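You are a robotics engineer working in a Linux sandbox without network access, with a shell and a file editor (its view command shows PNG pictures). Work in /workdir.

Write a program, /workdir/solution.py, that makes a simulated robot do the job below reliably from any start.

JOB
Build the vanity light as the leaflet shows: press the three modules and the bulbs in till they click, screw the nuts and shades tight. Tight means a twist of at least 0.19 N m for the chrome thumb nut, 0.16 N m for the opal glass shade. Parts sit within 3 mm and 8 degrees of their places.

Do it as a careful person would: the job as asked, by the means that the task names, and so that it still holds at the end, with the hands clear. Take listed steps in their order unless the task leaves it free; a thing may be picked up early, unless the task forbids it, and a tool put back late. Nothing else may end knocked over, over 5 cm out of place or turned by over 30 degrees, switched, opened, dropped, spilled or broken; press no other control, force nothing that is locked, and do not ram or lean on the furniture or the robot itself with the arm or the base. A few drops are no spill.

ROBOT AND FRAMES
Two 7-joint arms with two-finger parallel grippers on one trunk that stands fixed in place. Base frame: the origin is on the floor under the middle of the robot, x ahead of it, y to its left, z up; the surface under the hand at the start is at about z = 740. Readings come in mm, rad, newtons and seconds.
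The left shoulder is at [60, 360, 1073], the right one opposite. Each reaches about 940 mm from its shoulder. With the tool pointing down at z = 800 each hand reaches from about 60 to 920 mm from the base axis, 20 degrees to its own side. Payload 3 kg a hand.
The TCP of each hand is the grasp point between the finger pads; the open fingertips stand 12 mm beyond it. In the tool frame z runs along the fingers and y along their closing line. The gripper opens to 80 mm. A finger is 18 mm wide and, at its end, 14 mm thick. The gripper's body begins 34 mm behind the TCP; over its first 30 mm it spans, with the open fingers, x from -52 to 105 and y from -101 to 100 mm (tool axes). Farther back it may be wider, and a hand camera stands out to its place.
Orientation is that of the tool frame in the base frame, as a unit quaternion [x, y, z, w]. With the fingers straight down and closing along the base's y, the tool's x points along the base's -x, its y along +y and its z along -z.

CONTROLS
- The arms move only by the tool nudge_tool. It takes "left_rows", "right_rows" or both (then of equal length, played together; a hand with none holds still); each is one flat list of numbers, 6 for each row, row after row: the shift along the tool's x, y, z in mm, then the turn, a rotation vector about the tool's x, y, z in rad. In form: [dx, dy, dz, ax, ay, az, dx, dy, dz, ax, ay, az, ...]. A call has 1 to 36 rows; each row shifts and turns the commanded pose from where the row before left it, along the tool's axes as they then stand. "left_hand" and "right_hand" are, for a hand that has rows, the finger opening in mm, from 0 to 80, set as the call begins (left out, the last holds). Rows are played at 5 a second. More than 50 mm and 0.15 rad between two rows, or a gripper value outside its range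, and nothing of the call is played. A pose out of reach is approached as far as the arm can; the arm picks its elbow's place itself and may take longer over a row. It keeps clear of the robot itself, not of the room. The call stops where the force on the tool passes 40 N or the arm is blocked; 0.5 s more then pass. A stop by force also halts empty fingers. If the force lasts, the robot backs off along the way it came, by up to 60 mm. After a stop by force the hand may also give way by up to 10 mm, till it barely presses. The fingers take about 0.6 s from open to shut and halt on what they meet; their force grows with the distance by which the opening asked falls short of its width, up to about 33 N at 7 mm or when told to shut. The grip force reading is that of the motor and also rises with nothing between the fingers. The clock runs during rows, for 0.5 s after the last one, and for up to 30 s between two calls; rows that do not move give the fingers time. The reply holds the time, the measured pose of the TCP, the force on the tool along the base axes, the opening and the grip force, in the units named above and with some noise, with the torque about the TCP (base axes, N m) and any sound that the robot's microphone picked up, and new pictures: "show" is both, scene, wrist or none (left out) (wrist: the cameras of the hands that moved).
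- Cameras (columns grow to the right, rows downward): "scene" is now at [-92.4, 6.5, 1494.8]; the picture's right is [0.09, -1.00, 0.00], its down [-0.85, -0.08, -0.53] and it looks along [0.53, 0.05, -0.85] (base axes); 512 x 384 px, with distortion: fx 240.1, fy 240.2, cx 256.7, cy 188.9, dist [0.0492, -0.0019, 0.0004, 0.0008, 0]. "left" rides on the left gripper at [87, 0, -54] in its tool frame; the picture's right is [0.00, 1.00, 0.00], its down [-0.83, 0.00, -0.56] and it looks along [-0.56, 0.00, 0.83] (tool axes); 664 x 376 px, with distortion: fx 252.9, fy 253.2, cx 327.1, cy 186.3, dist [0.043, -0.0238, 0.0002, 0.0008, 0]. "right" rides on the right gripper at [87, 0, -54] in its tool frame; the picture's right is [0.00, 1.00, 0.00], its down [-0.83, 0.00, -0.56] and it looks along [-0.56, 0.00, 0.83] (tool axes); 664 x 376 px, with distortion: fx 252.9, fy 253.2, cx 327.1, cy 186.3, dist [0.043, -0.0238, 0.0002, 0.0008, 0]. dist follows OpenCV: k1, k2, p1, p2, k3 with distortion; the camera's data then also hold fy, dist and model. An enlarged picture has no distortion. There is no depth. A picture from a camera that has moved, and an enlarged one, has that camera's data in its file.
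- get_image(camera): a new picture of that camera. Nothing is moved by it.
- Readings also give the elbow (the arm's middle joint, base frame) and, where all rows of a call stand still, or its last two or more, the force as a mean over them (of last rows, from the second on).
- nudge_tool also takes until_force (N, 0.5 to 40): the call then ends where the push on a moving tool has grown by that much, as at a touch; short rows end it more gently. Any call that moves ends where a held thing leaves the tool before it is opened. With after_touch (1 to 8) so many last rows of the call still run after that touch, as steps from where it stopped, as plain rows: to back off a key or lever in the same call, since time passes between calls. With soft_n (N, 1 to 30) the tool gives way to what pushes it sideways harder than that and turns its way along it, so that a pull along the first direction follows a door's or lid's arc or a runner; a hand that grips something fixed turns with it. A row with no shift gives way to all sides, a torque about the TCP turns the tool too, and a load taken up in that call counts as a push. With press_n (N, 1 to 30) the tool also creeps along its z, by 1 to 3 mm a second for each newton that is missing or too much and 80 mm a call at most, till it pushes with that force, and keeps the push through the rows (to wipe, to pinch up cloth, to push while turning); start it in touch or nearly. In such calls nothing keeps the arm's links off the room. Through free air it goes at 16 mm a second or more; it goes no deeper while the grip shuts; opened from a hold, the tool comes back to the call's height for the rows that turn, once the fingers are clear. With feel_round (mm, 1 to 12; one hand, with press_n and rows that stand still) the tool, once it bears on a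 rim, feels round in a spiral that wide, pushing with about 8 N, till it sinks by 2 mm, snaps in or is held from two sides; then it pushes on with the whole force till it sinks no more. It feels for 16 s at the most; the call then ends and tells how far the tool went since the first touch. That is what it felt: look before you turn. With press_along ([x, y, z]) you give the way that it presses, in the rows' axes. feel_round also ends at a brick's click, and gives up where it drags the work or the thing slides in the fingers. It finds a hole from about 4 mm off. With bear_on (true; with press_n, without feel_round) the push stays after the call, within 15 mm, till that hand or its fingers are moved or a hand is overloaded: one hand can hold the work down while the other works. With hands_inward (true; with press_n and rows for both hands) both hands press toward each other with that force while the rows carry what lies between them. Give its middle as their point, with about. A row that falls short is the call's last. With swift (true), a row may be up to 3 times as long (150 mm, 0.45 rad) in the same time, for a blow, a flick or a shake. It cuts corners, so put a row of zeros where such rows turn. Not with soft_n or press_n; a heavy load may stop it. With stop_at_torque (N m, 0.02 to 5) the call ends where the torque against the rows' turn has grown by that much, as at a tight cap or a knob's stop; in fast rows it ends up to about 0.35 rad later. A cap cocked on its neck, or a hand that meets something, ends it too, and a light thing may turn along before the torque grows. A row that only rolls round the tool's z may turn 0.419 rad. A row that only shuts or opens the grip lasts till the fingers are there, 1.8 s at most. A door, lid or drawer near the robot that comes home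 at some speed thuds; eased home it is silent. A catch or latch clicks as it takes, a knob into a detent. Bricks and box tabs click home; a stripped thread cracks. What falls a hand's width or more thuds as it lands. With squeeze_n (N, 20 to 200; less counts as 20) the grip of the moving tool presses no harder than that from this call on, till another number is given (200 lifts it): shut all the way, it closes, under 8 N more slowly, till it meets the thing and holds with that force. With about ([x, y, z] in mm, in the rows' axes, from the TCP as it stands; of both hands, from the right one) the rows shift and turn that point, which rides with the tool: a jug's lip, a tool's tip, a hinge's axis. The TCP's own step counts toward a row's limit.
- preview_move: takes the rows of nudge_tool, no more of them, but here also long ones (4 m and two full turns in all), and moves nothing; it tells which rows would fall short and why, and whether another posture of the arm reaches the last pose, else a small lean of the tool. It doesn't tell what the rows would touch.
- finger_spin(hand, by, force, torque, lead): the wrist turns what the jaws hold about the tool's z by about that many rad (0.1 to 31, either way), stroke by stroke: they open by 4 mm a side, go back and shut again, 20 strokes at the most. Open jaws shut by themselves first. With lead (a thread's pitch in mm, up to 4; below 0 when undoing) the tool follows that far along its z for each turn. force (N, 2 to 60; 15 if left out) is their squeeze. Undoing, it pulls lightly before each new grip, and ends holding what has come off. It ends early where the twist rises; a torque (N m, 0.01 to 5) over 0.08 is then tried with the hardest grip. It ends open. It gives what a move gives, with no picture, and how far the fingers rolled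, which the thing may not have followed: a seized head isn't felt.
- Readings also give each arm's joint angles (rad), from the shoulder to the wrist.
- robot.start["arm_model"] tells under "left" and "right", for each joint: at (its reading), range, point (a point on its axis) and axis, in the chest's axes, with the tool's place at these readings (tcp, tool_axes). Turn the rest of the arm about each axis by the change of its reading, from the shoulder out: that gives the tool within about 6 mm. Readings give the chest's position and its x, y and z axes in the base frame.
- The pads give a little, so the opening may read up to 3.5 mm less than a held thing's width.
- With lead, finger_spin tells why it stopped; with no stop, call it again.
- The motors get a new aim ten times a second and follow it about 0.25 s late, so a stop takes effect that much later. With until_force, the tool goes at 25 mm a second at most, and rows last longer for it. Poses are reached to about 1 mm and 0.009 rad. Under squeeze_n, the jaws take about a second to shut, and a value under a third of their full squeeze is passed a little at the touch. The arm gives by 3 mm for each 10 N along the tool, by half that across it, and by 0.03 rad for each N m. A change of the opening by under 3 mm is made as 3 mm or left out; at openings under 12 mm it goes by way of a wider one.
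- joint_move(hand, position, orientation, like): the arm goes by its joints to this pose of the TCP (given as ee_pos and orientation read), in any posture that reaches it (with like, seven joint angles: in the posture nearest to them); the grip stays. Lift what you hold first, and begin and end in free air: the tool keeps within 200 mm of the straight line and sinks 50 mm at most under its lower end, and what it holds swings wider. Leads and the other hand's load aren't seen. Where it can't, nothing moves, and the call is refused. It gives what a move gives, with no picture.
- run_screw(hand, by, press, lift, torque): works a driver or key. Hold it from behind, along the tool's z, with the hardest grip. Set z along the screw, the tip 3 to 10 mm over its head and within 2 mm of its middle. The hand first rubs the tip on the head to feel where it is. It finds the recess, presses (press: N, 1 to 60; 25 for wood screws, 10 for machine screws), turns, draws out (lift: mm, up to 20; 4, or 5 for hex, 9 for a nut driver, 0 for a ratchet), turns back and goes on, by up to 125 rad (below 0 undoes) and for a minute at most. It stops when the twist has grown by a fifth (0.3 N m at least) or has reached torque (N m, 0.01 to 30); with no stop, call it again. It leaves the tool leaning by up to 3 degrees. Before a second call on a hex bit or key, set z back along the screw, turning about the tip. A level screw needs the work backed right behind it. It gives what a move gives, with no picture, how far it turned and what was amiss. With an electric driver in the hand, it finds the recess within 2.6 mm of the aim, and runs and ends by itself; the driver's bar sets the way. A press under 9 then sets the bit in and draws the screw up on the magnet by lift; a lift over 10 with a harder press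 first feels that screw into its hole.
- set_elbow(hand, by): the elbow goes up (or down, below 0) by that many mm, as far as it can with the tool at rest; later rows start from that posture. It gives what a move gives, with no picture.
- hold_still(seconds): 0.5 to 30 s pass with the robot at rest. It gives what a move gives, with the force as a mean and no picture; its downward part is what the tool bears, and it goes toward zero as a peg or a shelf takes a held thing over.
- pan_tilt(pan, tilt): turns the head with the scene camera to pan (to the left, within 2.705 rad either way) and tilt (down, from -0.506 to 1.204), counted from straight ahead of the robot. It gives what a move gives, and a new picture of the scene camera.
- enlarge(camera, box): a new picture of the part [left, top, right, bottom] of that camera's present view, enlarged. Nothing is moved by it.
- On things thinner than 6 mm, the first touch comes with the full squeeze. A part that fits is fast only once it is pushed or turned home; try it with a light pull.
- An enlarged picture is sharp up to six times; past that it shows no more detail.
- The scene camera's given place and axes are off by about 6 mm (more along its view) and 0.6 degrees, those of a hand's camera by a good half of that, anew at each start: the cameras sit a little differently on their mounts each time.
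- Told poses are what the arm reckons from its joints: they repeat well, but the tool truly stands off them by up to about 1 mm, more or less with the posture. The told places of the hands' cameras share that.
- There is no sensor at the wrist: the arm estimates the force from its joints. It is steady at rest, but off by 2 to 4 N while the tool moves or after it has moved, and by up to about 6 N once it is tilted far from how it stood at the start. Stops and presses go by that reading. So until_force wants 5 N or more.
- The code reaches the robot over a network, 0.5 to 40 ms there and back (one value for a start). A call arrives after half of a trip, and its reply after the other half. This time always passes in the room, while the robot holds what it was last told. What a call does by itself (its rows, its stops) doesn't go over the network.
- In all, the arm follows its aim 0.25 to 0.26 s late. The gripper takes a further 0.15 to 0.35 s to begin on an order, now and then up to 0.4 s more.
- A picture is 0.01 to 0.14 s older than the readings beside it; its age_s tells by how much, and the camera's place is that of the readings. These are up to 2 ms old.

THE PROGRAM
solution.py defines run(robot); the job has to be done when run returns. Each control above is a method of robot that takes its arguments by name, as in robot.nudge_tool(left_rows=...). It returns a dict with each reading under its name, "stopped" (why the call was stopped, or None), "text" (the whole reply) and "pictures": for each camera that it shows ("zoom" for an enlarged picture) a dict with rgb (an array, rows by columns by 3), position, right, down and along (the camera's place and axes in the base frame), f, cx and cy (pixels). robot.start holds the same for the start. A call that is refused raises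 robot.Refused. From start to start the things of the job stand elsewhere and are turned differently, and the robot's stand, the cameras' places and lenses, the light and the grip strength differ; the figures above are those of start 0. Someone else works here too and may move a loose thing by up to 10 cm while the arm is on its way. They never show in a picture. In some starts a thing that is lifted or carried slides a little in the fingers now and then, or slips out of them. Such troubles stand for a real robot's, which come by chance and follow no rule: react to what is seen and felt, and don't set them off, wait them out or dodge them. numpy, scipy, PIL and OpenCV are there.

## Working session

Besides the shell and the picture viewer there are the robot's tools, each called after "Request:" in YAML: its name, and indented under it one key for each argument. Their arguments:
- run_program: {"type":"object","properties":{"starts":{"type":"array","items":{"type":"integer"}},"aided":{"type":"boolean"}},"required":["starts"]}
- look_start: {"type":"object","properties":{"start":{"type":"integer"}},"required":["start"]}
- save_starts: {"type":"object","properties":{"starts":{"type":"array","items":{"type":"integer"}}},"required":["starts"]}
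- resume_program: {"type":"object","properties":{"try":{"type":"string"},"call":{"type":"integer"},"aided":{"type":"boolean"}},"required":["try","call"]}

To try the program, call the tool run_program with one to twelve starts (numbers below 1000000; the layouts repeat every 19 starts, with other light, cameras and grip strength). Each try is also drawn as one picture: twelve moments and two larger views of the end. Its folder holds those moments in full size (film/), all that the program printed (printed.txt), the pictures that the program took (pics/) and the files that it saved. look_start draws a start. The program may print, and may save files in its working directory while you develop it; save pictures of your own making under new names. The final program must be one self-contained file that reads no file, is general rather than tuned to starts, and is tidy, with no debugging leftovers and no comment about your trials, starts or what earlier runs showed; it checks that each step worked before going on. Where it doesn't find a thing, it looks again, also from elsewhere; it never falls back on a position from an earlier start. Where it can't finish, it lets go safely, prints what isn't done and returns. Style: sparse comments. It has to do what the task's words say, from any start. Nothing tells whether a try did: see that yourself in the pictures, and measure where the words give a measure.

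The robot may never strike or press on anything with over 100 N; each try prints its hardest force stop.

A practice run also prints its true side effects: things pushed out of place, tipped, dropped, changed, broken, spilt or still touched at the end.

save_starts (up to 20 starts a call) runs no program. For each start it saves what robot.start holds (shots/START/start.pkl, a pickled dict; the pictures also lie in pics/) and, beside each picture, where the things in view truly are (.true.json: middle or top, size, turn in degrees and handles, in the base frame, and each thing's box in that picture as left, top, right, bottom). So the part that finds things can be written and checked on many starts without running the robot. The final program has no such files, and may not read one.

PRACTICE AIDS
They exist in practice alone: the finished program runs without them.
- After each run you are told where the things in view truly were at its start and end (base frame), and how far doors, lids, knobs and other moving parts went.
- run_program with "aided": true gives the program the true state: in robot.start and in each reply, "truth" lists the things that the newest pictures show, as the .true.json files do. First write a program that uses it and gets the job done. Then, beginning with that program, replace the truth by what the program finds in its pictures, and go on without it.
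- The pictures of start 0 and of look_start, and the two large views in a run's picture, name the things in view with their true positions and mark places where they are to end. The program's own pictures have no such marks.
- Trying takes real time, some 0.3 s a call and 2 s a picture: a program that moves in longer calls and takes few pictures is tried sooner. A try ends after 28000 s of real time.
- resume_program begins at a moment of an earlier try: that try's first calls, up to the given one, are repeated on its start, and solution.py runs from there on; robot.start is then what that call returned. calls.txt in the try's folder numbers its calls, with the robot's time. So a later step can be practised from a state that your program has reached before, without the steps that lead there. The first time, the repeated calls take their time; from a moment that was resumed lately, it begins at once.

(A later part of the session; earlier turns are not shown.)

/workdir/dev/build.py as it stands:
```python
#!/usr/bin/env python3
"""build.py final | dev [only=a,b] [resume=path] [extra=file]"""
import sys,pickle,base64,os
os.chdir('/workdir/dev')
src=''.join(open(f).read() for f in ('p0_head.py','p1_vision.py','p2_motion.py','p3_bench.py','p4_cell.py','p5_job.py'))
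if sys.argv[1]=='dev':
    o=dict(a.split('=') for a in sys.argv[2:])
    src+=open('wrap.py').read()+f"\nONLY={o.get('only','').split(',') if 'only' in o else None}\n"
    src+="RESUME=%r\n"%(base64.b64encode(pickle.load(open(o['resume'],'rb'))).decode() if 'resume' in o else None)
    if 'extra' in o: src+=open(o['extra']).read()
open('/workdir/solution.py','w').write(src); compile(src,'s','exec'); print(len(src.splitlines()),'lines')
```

View /tmp/a.png

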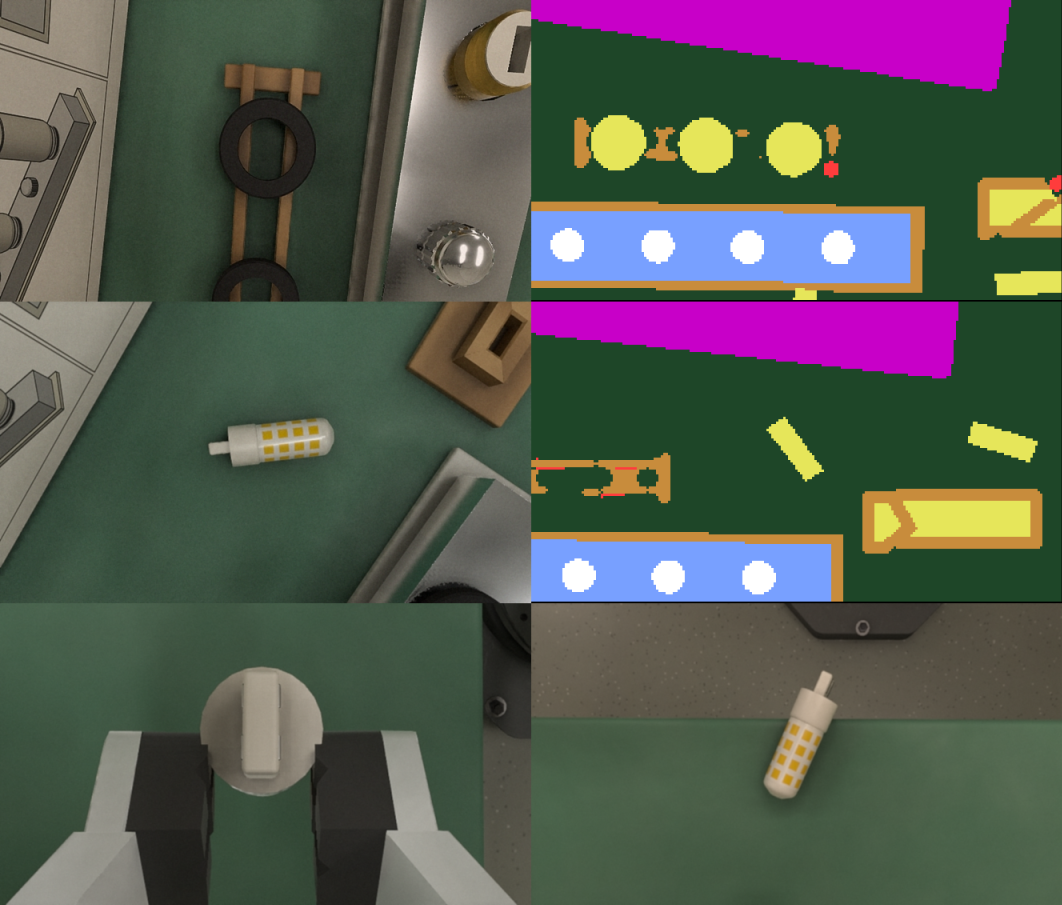

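```bash
cd /workdir/dev && wc -l p*.py wrap.py build.py && cat p0_head.py p2_motion.py
```

```text
   53 p0_head.py
  450 p1_vision.py
  267 p2_motion.py
  164 p3_bench.py
  377 p4_cell.py
  196 p5_job.py
  123 wrap.py
   11 build.py
 1641 total
"""Builds the vanity light: modules, cover, thumb nuts, seal rings, bulbs, shades.

Lengths are in mm and angles in degrees, in the robot's base frame.
"""
import math
from dataclasses import dataclass, replace
from functools import cached_property, partial
from itertools import islice, product

import cv2
import numpy as np
from scipy.optimize import least_squares
from scipy.spatial.transform import Rotation

TABLE = 740.0
UP = np.array([0.0, 0.0, 1.0])


class Trouble(Exception):
    """A step did not go as it should."""


def turn(vector):
    return Rotation.from_rotvec(np.radians(vector)).as_matrix()


def twist(matrix):
    return np.degrees(Rotation.from_matrix(matrix).as_rotvec())


def heading(yaw):
    return np.array([math.cos(math.radians(yaw)), math.sin(math.radians(yaw)), 0.0])


def bearing(vector):
    return math.degrees(math.atan2(vector[1], vector[0]))


def wrap(angle, period=360.0):
    return (angle + period / 2) % period - period / 2


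def span(a, b):
    return math.hypot(a[0] - b[0], a[1] - b[1])


def at_height(point, z):
    return np.array([point[0], point[1], z], float)


def ramp(value, low, high):
    return np.clip((value - low) / (high - low), 0, 1)



# ---------------------------------------------------------------- arms

CAMERA = np.array([87.0, 0.0, -54.0])
CAMERA_AXES = np.array([[0, 1, 0], [-0.827, 0, -0.563], [-0.563, 0, 0.827]]).T
FINGERTIP = 12.0
NATURAL_POSTURE = [0.0, -0.3, 0.0, 2.6, 0.0, 0.8, 0.0]
PALM = np.vstack([solid((-23, 23), (-101, 101), (-34, -40)), solid((-31, 31), (-101, 101), (-42, -95)),
                  solid((-52, -28), (-18, 18), (-44, -84)), solid((78, 112), (-23, 23), (-45, -82)),
                  lathe(*[(-back, 55) for back in range(100, 300, 28)])])
FINGER = np.vstack([solid((-half, half), (0, thick), (z, z), 6)
                    for z, half, thick in ((12, 9, 14), (2, 9, 15), (-8, 10, 17), (-20, 12, 22), (-32, 14, 27))])


@dataclass(frozen=True, eq=False)
class Pose:
    """A place of the TCP. The camera trails the yaw; a positive tilt lowers its side."""
    pos: np.ndarray
    yaw: float = 0.0
    tilt: float = 0.0

    @cached_property
    def axes(self):
        ahead, (c, s, _) = heading(self.yaw), heading(self.tilt)
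        return np.array([-ahead * c - UP * s, heading(self.yaw + 90), ahead * s - UP * c]).T

    def world(self, points):
        return points @ self.axes.T + self.pos

    def at(self, z):
        return replace(self, pos=at_height(self.pos, z))

    def raised(self, by):
        return self.at(self.pos[2] + by)

    def by_point(self, point):
        """The pose that brings a point of the tool frame to where the TCP is now."""
        return replace(self, pos=self.world(-np.asarray(point)))

    def toward(self, other, step, bend):
        """Poses on the way to another, at most step and bend apart."""
        turns = other.yaw - self.yaw, other.tilt - self.tilt
        n = max(math.ceil(max(math.dist(self.pos, other.pos) / step, math.hypot(*turns) / bend) - 1e-6), 1)
        return [Pose(self.pos + (other.pos - self.pos) * t, self.yaw + turns[0] * t, self.tilt + turns[1] * t)
                for t in np.linspace(0, 1, n + 1)[1:]]


@dataclass
class Load:
    """A held thing, with its middle and axes in the tool frame."""
    thing: Thing
    offset: np.ndarray
    axes: np.ndarray
    gap: float = 0.0

    @classmethod
    def taken(cls, thing, pose):
        square = wrap(thing.yaw - pose.yaw, 90)
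        return cls(thing, (thing.pos - pose.pos) @ pose.axes * (1, 0, 1),
                   pose.axes.T @ turn([0, 0, thing.yaw - square]))

    @property
    def points(self):
        return self.thing.form.body @ self.axes.T + self.offset


def hand_points(opening, load=None):
    finger = FINGER + (0, opening / 2, 0)
    return np.vstack([PALM, finger, finger * (1, -1, 1)] + ([load.points] if load else []))


class Arm:
    def __init__(self, robot, name):
        self.robot, self.name = robot, name
        self.side = 1 if name == "left" else -1
        self.shoulder = np.array(robot.start["chest position"]) + (60, 360 * self.side, 0)
        self.home = Pose(np.array([300.0, 520.0 * self.side, 1050.0]))
        self.middle = Pose(np.array([450.0, 340.0 * self.side, 1000.0]))
        self.lens = {key: robot.start["pictures"][name][key] for key in ("f", "cx", "cy")}
        self.frame = np.array(robot.start["pictures"][name]["rgb"].shape[1::-1])
        self.mount, self.calibrated, self.green = np.zeros(6), False, None
        self.load, self.lost, self.sounds = None, None, []
        self.reply = robot.start
        self.aim = self.sensed()
        self.update(1.0)

    def read(self, key):
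        return self.reply[f"{self.name}_{key}"]

    @property
    def gap(self):
        return self.read("finger_gap")

    def sensed(self):
        return np.array(self.read("ee_pos"), float), Rotation.from_quat(self.read("orientation")).as_matrix()

    def as_pose(self, pos, axes):
        near = bearing(pos - self.shoulder) + self.side * math.degrees(self.read("joint angles")[6])
        yaw = near + wrap(bearing(axes[:, 1]) - 90 - near)
        return Pose(pos, yaw, math.degrees(math.atan2(axes[:, 2] @ heading(yaw), -axes[2, 2])))

    @property
    def pose(self):
        return self.as_pose(*self.aim)

    @property
    def actual(self):
        return self.as_pose(*self.sensed())

    def update(self, share):
        """Draws the believed aim toward the readings, so that the next move makes up for the error."""
        (pos, axes), (aim, aimed) = self.sensed(), self.aim
        push = self.read("force")[2]
        pos = pos - UP * (0.33 * push if push > 4 else 0)
        self.aim = aim + share * (pos - aim), aimed @ turn(share * twist(aimed.T @ axes))

    def ease(self, pose):
        """How far inside the arm's reach a pose lies; below 0 it is outside."""
        along = pose.axes[:, 2]
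        hub = pose.pos - 207 * along - self.shoulder
        stretch = math.hypot(hub @ along, np.linalg.norm(hub - (hub @ along) * along) - 88)
        roll = self.side * (pose.yaw - bearing(pose.pos - self.shoulder))
        least = -203 if pose.tilt > -30 else -150
        return min(stretch - 200, 708 - stretch, 3 * (roll - least), 3 * (114 - roll))

    def ways(self, pose):
        """The windings of the wrist in which the arm reaches a pose."""
        poses = (replace(pose, yaw=wrap(pose.yaw) + winding) for winding in (0, -360, 360))
        return [p for p in poses if self.ease(p) > 0]

    def rows(self, poses, step, bend):
        rows, last, (pos, axes) = [], self.pose, self.aim
        for pose in poses:
            for p in last.toward(pose, step, bend):
                rotation = twist(axes.T @ p.axes)
                n = math.ceil(np.linalg.norm(rotation) / (1.1 * bend) + 1e-9)
                for _ in range(n):
                    rows.append(np.r_[(p.pos - pos) @ axes / n, np.radians(rotation) / n])
                    axes = axes @ turn(rotation / n)
                pos, axes = p.pos, p.axes
            last = pose
        return rows

    def can_pass(self, poses):
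        rows = self.rows(poses, 300, 45)
        try:
            reply = self.robot.preview_move(**{f"{self.name}_rows": np.ravel(rows).tolist()})
        except self.robot.Refused:
            return False
        return "every row is in reach" in reply["text"]

    def call(self, control, **arguments):
        self.reply = control(**arguments)
        if self.reply.get("heard"):
            self.sounds.append(str(self.reply["heard"]))
        return self.reply["stopped"]

    def move(self, *poses, step=44.0, rest=1, opening=None, **options):
        """Goes through poses in straight lines. Returns why it stopped early, if it did."""
        rows = self.rows(poses, step, 7.5) + [np.zeros(6)] * rest
        if opening is not None:
            options[f"{self.name}_hand"] = float(np.clip(opening, 0, 80))
        stopped = None
        while rows and not stopped:
            options[f"{self.name}_rows"], rows = np.ravel(rows[:36]).tolist(), rows[36:]
            stopped = self.call(self.robot.nudge_tool, **options)
        if poses:
            self.aim = poses[-1].pos, poses[-1].axes
        miss = math.dist(self.aim[0], self.sensed()[0])
        self.update(1.0 if stopped or miss > 2 or "press_n" in options else 0.6 if poses else 0.0)
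        if self.load and ("left the tool" in (stopped or "") or self.gap < self.load.gap - 4
                          or self.read("grip_force") < 0.35):
            thing, middle = self.load.thing, self.actual.world(self.load.offset)
            self.load, self.lost = None, replace(thing, pos=at_height(middle, thing.pos[2]), failures=-2)
            raise Trouble(f"the {thing.kind} slipped out of the fingers")
        return stopped

    def go(self, *poses, **options):
        """A move through free air."""
        stopped = self.move(*poses, **options)
        if stopped or math.dist(poses[-1].pos, self.actual.pos) > 15:
            raise Trouble(f"the {self.name} arm did not get through: {stopped or 'out of reach'}")

    def creep(self, pose, step=5.0, force=7.0):
        """Moves slowly to a pose and tells whether the tool touched something on the way."""
        return bool(self.move(pose, step=step, until_force=force))

    @property
    def wound(self):
        """Whether the shoulder has turned over, which leaves little room in its joints."""
        angles = self.read("joint angles")
        return max(abs(angles[0]), abs(angles[2])) > 1.8

    def unwind(self):
        """Goes by the joints to the arm's natural posture."""
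        self.go(self.pose.at(max(self.pose.pos[2], 960)), step=25)
        self.call(self.robot.joint_move, hand=self.name, position=self.middle.pos.tolist(),
                  orientation=Rotation.from_matrix(self.middle.axes).as_quat().tolist(), like=NATURAL_POSTURE)
        self.update(1.0)

    def grip(self, opening):
        self.move(opening=opening, rest=3)

    def feel(self, radius, force):
        """Feels round for the hole that the held part has missed."""
        self.move(rest=4, press_n=force, feel_round=radius)

    def press(self, most=33.0):
        """Presses down harder and harder, and tells whether something clicked."""
        start = self.pose
        for depth in np.arange(3.0, 20.0, 1.5):
            stopped = self.move(start.raised(-depth), step=1.5, rest=0)
            if stopped or self.clicked or self.read("force")[2] > most:
                break
        self.move(start.at(self.actual.pos[2] + 0.5), step=4)
        return self.clicked

    @property
    def clicked(self):
        return any("snap" in sound or "click" in sound for sound in self.sounds)

    def spin(self, angle, lead, torque):
        """Turns the held part along its thread. Returns the turn in rad and whether the torque was reached."""
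        self.load = None
        stopped = self.call(self.robot.finger_spin, hand=self.name, by=angle, force=20, torque=torque, lead=lead)
        self.update(1.0)
        return abs(self.reply.get("fingers rolled", 0.0)), "rose to the torque" in (stopped or "")

    def roll(self, angle):
        """Turns the tool about its z and returns the twist against it."""
        n = math.ceil(abs(angle) / 0.14)
        self.call(self.robot.nudge_tool, **{f"{self.name}_rows": [0, 0, 0, 0, 0, angle / n] * n + [0] * 12})
        self.update(1.0)
        return self.read("ft_torque")[2]

    def wring(self, enough):
        """Turns the part between the open fingers on with the hardest grip. Returns the highest twist met."""
        opening, highest = self.gap, 0.0
        self.roll(-0.7)
        idle = np.mean([self.roll(0.04) for _ in range(3)])
        self.grip(0)
        for _ in range(12):
            highest = max(highest, self.roll(0.04) - idle)
            if highest >= enough:
                break
        self.grip(opening)
        return highest

    def snap(self, point, zoom, show_load=False):
        """An enlarged picture around a point, with the hand's own parts masked."""
        pos, axes = self.sensed()
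        ray = ((point - pos) @ axes - CAMERA) @ CAMERA_AXES
        half = self.frame / 2 / max(zoom, 1.01)
        middle = ray[:2] / ray[2] * self.lens["f"] + (self.lens["cx"], self.lens["cy"])
        middle = np.clip(middle, half, self.frame - half)
        reply = self.robot.enlarge(camera=self.name, box=np.abs(np.r_[middle - half, middle + half].round(2)).tolist())
        view = View(reply["pictures"]["zoom"], self.mount, self.green)
        if self.green is None:
            self.green = view.green
        inner = self.gap / 2 - (0 if show_load else 2)
        finger = np.vstack([block((-11, 11), (inner, inner + 19), (13.5, -8)),
                            block((-15, 15), (inner, inner + 34), (-34,))])
        hidden = [finger, finger * (1, -1, 1)] + ([self.load.points] if self.load and not show_load else [])
        for points in hidden:
            view.hide(points @ axes.T + pos)
        return view
```

```bash
cd /workdir/dev && cat p4_cell.py
```

```text
# ---------------------------------------------------------------- looking, picking, putting down

STATIONS = {"left": ((600, 320, -10, 100), (320, 320, -20, 45)),
            "right": ((320, -370, -20, 45), (600, -370, -10, 100), (600, -10, -10, 100), (320, -10, -20, 45))}
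FROM_ABOVE = ((0, -18), (0.3, -5), (0.6, 10))
FROM_ASIDE = ((0.7, 0), (0.8, 15))
GRIP_OVER_TOP = {"cover": -1, "nut": -0.5, "ring": 2, "bulb": -2.5, "shade": -10}
ANY_TURN = range(0, 360, 15)
RING_GAP = 39.5


@dataclass
class Plan:
    """A grip, and where the part is put down again if it first has to be moved or turned over."""
    arm: Arm
    grip: Pose
    width: float
    opening: float
    room: float
    worth: float
    place: Pose = None
    after: Thing = None


class Cell:
    """Both arms and what they know of the table."""

    def __init__(self, robot):
        self.arms = Arm(robot, "left"), Arm(robot, "right")
        self.bench = Bench()
        self.surveys = 0

    def other(self, arm):
        return self.arms[arm is self.arms[0]]

    def route(self, arm, target, opening=None):
        """The corners of a way that passes over everything on the table, or None."""
        start, relief = arm.pose, self.bench.relief()
        hand = hand_points(max(arm.gap, opening or 0), arm.load)
        azimuth = (bearing(start.pos - arm.shoulder) + bearing(target.pos - arm.shoulder)) / 2
        middle = Pose(at_height(arm.shoulder + 430 * heading(azimuth), (start.pos[2] + target.pos[2]) / 2),
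                      (start.yaw + target.yaw) / 2, (start.tilt + target.tilt) / 2)
        turning = [replace(end, pos=middle.pos) for end in (start, target)]

        def along(corners):
            return corners[:1] + [p for a, b in zip(corners, corners[1:]) for p in a.toward(b, 25, 8)]

        routes = []
        for vias in ([], [middle], turning):
            corners = [start, *vias, target]
            path = along(corners)
            hands = [p.world(hand) for p in path]
            for margin in (24, 10, 4):
                level = 12 + max(p.pos[2] - relief.clearance(h, margin) for p, h in zip(path, hands))
                raised = [p.at(max(p.pos[2], level)) for p in corners]
                if min(map(arm.ease, along(raised))) > min(arm.ease(start), 0) - 4:
                    routes.append((level + 2 * len(path) + 300 / margin, raised))
        routes.sort(key=lambda entry: entry[0])
        return next((corners for _, corners in routes if arm.can_pass(corners + [target])), None)

    def travel(self, arm, targets, opening=None, alone=True):
        """Goes to the first of the targets to which there is a way."""
        if alone:
            self.park(self.other(arm))
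        targets = list(islice(targets, 8))
        for again in (False, True):
            if again and targets:
                arm.unwind()
            for target in targets:
                corners = self.route(arm, target, opening)
                if corners:
                    if corners[0].pos[2] > arm.pose.pos[2] + 2:
                        arm.go(corners[0], step=25)
                    arm.go(*corners[1:], opening=opening)
                    if corners[-1].pos[2] > target.pos[2] + 1:
                        arm.go(target, step=25)
                    return target
        raise Trouble(f"the {arm.name} arm has no way to its goal")

    def straighten(self, arm):
        if arm.wound:
            self.travel(arm, [arm.middle], alone=False)
        if arm.wound:
            arm.unwind()

    def park(self, arm):
        if math.dist(arm.pose.pos, arm.home.pos) > 30:
            self.straighten(arm)
            self.travel(arm, [arm.home], alone=False)

    def roomy(self, arm, poses):
        """Those of the poses that the arm reaches with room to spare, in their order."""
        relief, hand = self.bench.relief(), hand_points(arm.gap, arm.load)
        for pose in poses:
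            for way in sorted(arm.ways(pose), key=lambda p: abs(p.yaw - arm.pose.yaw)):
                if arm.ease(way) > 8 and relief.clearance(way.world(hand), 16) > 5:
                    yield way

    def look(self, arm, point, height, zoom, yaw, spread=180, leans=FROM_ABOVE):
        options = []
        for (back, tilt), turned, higher in product(leans, range(-spread, spread + 1, 30), (0, 70, 150)):
            eye = point + (height + higher) * (UP - back * heading(yaw + turned))
            options.append((400 * back + 2 * higher + 0.5 * abs(turned),
                            Pose(eye, yaw + turned, tilt).by_point(CAMERA)))
        options.sort(key=lambda entry: entry[0])
        self.travel(arm, self.roomy(arm, [pose for _, pose in options]))
        return arm.snap(point, zoom * math.dist(arm.pose.world(CAMERA), point) / height)

    def overview(self):
        """Pictures of the whole table, each time from slightly different places."""
        shift = ((0, 0), (-40, 60), (30, -60))[self.surveys % 3]
        self.surveys += 1
        views = []
        for arm in self.arms:
            for x, y, tilt, ahead in STATIONS[arm.name]:
                eye = np.array([x + shift[0], y + shift[1], 1140.0])
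                self.travel(arm, [Pose(eye, 0, tilt).by_point(CAMERA)], 80)
                views.append((arm, arm.snap(at_height(eye + (ahead, 0, 0), TABLE), 1.4)))
        return views

    def find_lamp(self, views):
        bench = self.bench
        seen = [thing for view in views for thing in detect(view, "lamp" if bench.covered else "base")]
        if bench.lamp:
            seen = [thing for thing in seen if span(thing.pos, bench.lamp.pos) < 130]
        if not seen:
            raise Trouble("the lamp's base is not in sight")
        thing = max(seen, key=lambda thing: thing.score)
        yaw = bench.lamp.yaw + wrap(thing.yaw - bench.lamp.yaw, 180) if bench.lamp else thing.yaw
        bench.lamp = Thing(FORMS["base"][0], at_height(thing.pos, TABLE + 3), yaw)

    def calibrate(self, arm):
        lamp = self.bench.lamp
        views = []
        for turned, z in ((0, 930), (0, 840), (170, 840), (170, 930)):
            pose = Pose(lamp.point(0, z), wrap(lamp.yaw - 90, 180) - arm.side * turned)
            nearer = [replace(pose, pos=pose.pos + (0, arm.side * by, 0)) for by in (0, 50, 100)]
            self.travel(arm, [p for p in nearer if arm.ease(p) > 0])
            views.append(arm.snap(lamp.point(0, SOCKET_TOP), 1.3))
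        arm.mount, lamp = calibrate(views, lamp)
        self.bench.lamp = max(lamp, replace(lamp, yaw=wrap(lamp.yaw + 180)), key=partial(red_frame, views))
        arm.calibrated = True

    def survey(self):
        """Finds the lamp and the loose parts, and maps the table."""
        sights = self.overview()
        views = [view for _, view in sights]
        self.find_lamp(views)
        for arm in reversed(self.arms):
            if not arm.calibrated:
                self.calibrate(arm)
        for arm, view in sights:
            view.remount(arm.mount)
        self.bench.things = []
        self.bench.chart(views)
        self.bench.list_things(views)
        self.bench.chart(views)

    def measure_lamp(self, arm, along, sockets):
        """Corrects the lamp's place by the socket tops, as this arm sees them."""
        lamp = self.bench.lamp
        for first in (0.6 * along, along):
            poses = [Pose(lamp.point(u, z) + 35 * heading(lamp.yaw + turned), lamp.yaw + turned)
                     for u in (first, first + 70 * arm.side, first + 140 * arm.side)
                     for turned in (-90, 90) for z in (930, 970)]
            self.travel(arm, self.roomy(arm, poses))
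            view = arm.snap(lamp.point(first, SOCKET_TOP), 1.3)
            discs = [(u, find_disc(view, lamp.point(u, SOCKET_TOP))) for u in sockets]
            discs = [(u, disc) for u, disc in discs if disc is not None]
            if len(discs) < min(2, len(sockets)):
                continue
            yaw = bearing(discs[-1][1] - discs[0][1]) if len(discs) > 1 else lamp.yaw
            middles = np.array([disc - u * heading(yaw) for u, disc in discs])
            if np.ptp(middles, axis=0).max() < 2:
                middle = np.average(middles, 0, [1 / (abs(u - along) + 40) for u, _ in discs])
                self.bench.lamp = replace(lamp, pos=at_height(middle, lamp.pos[2]), yaw=yaw)
                return
        self.bench.stale = True
        raise Trouble("the sockets are not where they were")

    def sight(self, arm, kind, point, yaw):
        """Measures the part at a point from close by; looks around if it has gone."""
        height, zoom, radius = (300, 1.0, 120) if kind == "cover" else (190, 2.0, 45)
        for turned, leans in ((0, FROM_ABOVE), (0, FROM_ABOVE), (90, FROM_ABOVE[1:])):
            view = self.look(arm, point, height, zoom, yaw + turned * (kind != "cover"), leans=leans)
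            thing = self.bench.note(view, kind, point, radius)
            self.bench.refresh(view, point, 130)
            if thing and span(thing.pos, point) < 25:
                return self.read_label(arm, thing, view) if kind in MODULES else thing
            if not thing:
                view = self.look(arm, point, 380, 1.3, 0, leans=leans)
                thing = self.bench.note(view, kind, point, 170)
                self.bench.refresh(view, point, 170)
            if thing:
                point = thing.pos
            elif not any(span(point, blotch) < 40 for blotch in self.bench.blotches()):
                break
        return None

    def read_label(self, arm, thing, view):
        """Finds a module's printed face. One that does not lie flat gets a yaw with that face on its left."""
        length, width, height = np.array(thing.form.size) / 2
        across = heading(thing.yaw) * length
        if thing.form.rest == "flat":
            thing.face_up = print_on(view, thing.pos + UP * height, across, heading(thing.yaw + 90) * width) > 0.22
            return thing
        if abs(wrap(thing.yaw - 90 - bearing(thing.pos - arm.shoulder) + 45 * arm.side)) > 90:
            thing.yaw += 180
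        view = self.look(arm, thing.pos, 140, 4, thing.yaw - 90, 30, FROM_ASIDE)
        if print_on(view, thing.pos + heading(thing.yaw + 90) * width, across, UP * height) < 0.4:
            thing.yaw += 180
        return thing

    def grips(self, thing, relief, arms, turns, tilts=(0,), ahead=0.0, z=None):
        """The grips on a thing that are in reach and have room."""
        if z is None:
            lying_shade = thing.kind == "shade" and thing.form.rest == "side"
            z = max(thing.top + GRIP_OVER_TOP.get(thing.kind, 4) - 10 * lying_shade, TABLE + 14)
        for arm, turned, tilt, higher in product(arms, turns, tilts, (0, 3.8)):
            yaw, width = thing.yaw + turned, thing.form.size[0 if turned % 180 else 1]
            for grip in arm.ways(Pose(at_height(thing.pos + ahead * heading(yaw), z + higher), yaw, tilt)):
                ease = min(arm.ease(grip), 40)
                for spare in (16, 9):
                    room = relief.room(grip.world(hand_points(width + spare)))
                    if room and ease > 3:
                        worth = min(room, 12) + 0.4 * spare + ease / 5 - 2.5 * higher - abs(tilt - tilts[0]) / 2
                        worth -= span(arm.shoulder, grip.pos) / 80 + abs(grip.yaw) / 100
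                        yield Plan(arm, grip, width, width + spare, room, worth)

    def offers(self, thing, relief, wanted):
        """Grips by which a thing can be fitted, or else be turned the right way up."""
        if thing.kind == "shade" and thing.form.rest == "side":
            return self.grips(thing, relief, self.arms, (0,), (20, 10), -22)
        if thing.kind in MODULES and not (thing.form.rest == "flat" and thing.face_up):
            return self.grips(thing, relief, self.arms, (-90,), (25, 18), -3, max(thing.pos[2] + 5, TABLE + 16.5))
        return wanted(thing, relief)

    def places(self, arm, load, grip, tilt, opening, relief):
        """Poses in which a load stands on a free part of the table."""
        hand = hand_points(opening, load)
        turns = sorted(range(-180, 180, 30), key=abs)
        for place, turned in product(self.bench.free_places(relief, load.thing)[:200], turns):
            pose = Pose(place, grip.yaw + turned, tilt).by_point(load.offset)
            pose = pose.raised(TABLE - pose.world(load.points)[:, 2].min())
            for way in arm.ways(pose):
                if (arm.ease(way) > 25 and relief.room(way.raised(4).world(hand)) >= 16
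                        and self.bench.bears(way.world(load.points))):
                    yield way

    def choose(self, thing, wanted, looker):
        """The best next move for a thing."""
        relief = self.bench.relief(without=thing)

        def best(plans):
            return sorted(plans, key=lambda plan: -plan.worth - 6 * (plan.arm is looker))[:6]

        def passable(plan, *more):
            corners = [plan.grip.at(900), plan.grip, *more]
            return plan.arm.can_pass(corners) or plan.arm.can_pass([plan.arm.middle] + corners)

        def put_down(plan, tilt, form):
            load = Load.taken(thing, plan.grip)
            for place in self.places(plan.arm, load, plan.grip, tilt, plan.opening, relief):
                after = Thing(form, at_height(place.world(load.offset), TABLE + form.size[2] / 2),
                              thing.yaw + place.yaw - plan.grip.yaw, face_up=thing.face_up or tilt != plan.grip.tilt)
                handy = any(p.room >= 10 and p.arm.ease(p.grip) > 25 for p in self.offers(after, relief, wanted))
                if handy and passable(plan, plan.grip.at(860), place.at(860), place):
                    return replace(plan, place=place, after=after)
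            return None

        for plan in best(self.offers(thing, relief, wanted)):
            if not passable(plan):
                continue
            if not plan.grip.tilt:
                return plan
            tilt = plan.grip.tilt * 0.8 - 86 if thing.kind == "shade" else -49
            plan = put_down(plan, tilt, next(form for form in FORMS[thing.kind] if form.rest == "flat"))
            if plan:
                return plan
        turns = ANY_TURN if not thing.form.period else (0, 90, 180, 270) if thing.form.size[0] < 60 else (0, 180)
        for plan in best(self.grips(thing, relief, self.arms, turns, (0, 15, -15, 30, -30))):
            plan = passable(plan) and put_down(plan, plan.grip.tilt, thing.form)
            if plan:
                return plan
        thing.failures += 1
        raise Trouble(f"there is no room to grip the {thing.kind}")

    def leads(self, kind, wanted):
        """Where to look for a part, the likeliest first: (arm, point, yaw)."""
        def nearest(point):
            return min(self.arms, key=lambda arm: span(arm.shoulder, point))

        for again in (False, True):
            if again:
                self.survey()
            ranked = []
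            for thing in self.bench.of_kind(kind):
                plans = self.offers(thing, self.bench.relief(without=thing), wanted)
                plan = max(plans, key=lambda plan: plan.worth, default=None)
                arm = plan.arm if plan else nearest(thing.pos)
                yaw = thing.yaw + 90 if kind == "cover" else plan.grip.yaw if plan else 0
                worth = 100 * (thing.form.rest == "flat") - 150 * thing.failures - self.bench.gap_to_lamp(thing)
                ranked.append((-worth, (arm, thing.pos, yaw)))
            yield from (lead for _, lead in sorted(ranked, key=lambda entry: entry[0]))
            yield from ((nearest(point), point, 0) for point in self.bench.blotches()[:4])

    def locate(self, kind, wanted):
        for arm, point, yaw in self.leads(kind, wanted):
            thing = self.sight(arm, kind, point, yaw)
            if thing:
                plan = self.choose(thing, wanted, arm)
                if plan.arm is arm:
                    return thing, plan
                thing = self.sight(plan.arm, kind, thing.pos, thing.yaw + 90 if kind == "cover" else plan.grip.yaw)
                if thing:
                    return thing, self.choose(thing, wanted, plan.arm)
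        raise Trouble(f"no {kind} is in sight")

    def fetch(self, kind, wanted, before=None):
        """Picks up a part by one of the wanted grips, after moving it or turning it over if need be."""
        for _ in range(6):
            thing, plan = self.locate(kind, wanted)
            if before and not plan.place:
                before(plan.arm)
            self.pick(thing, plan)
            if not plan.place:
                return plan.arm
            self.put_down(plan.arm, [plan.place], plan.after)
        raise Trouble(f"the {kind} would not lie handily")

    def pick(self, thing, plan):
        arm, grip = plan.arm, plan.grip
        self.travel(arm, [grip.at(thing.top + 34)], plan.opening)
        view = arm.snap(thing.pos, 2)
        if share_inside(view, thing.form.colour, thing.form.pieces, turn([0, 0, thing.yaw]), thing.pos) < 0.3:
            raise Trouble(f"the {thing.kind} has been moved")
        thing.failures += 1
        if arm.creep(grip.raised(8)) or arm.creep(grip, 3):
            raise Trouble(f"the fingers met something on their way to the {thing.kind}")
        load = Load.taken(thing, arm.actual)
        arm.grip(RING_GAP if thing.kind == "ring" else 0)
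        if thing.kind != "ring" and abs(arm.gap + 1.2 - plan.width) > 2.6:
            arm.grip(plan.opening)
            raise Trouble(f"the fingers did not close on the {thing.kind}")
        arm.load = replace(load, gap=arm.gap)
        self.bench.forget(thing)
        arm.go(grip.raised(25), step=12)

    def put_down(self, arm, places, after):
        place = self.travel(arm, (place.raised(20) for place in places)).raised(-20)
        arm.creep(place.raised(-6), 3)
        middle = arm.actual.world(arm.load.offset)
        self.let_go(arm, 26 if after.kind == "shade" else 14)
        self.bench.things.append(replace(after, pos=at_height(middle, after.pos[2])))

    def let_go(self, arm, spare=10):
        arm.load = None
        arm.grip(arm.gap + spare)
        arm.go(arm.pose.raised(40), step=15)

    def recover(self):
        """Puts down whatever is held, and looks at the table afresh if need be."""
        for arm in self.arms:
            if arm.load:
                thing, load = arm.load.thing, arm.load
                upright_bulb = thing.kind == "bulb" and abs(load.axes[2, 0]) > 0.7
                tilt = -50 if upright_bulb else math.degrees(math.atan2(load.axes[0, 2], -load.axes[2, 2]))
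                self.put_down(arm, self.places(arm, load, arm.pose, tilt, arm.gap + 14, self.bench.relief()), thing)
            if arm.lost:
                self.bench.things.append(arm.lost)
                arm.lost = None
            self.straighten(arm)
        if self.bench.stale:
            self.survey()
            self.bench.stale = False
```

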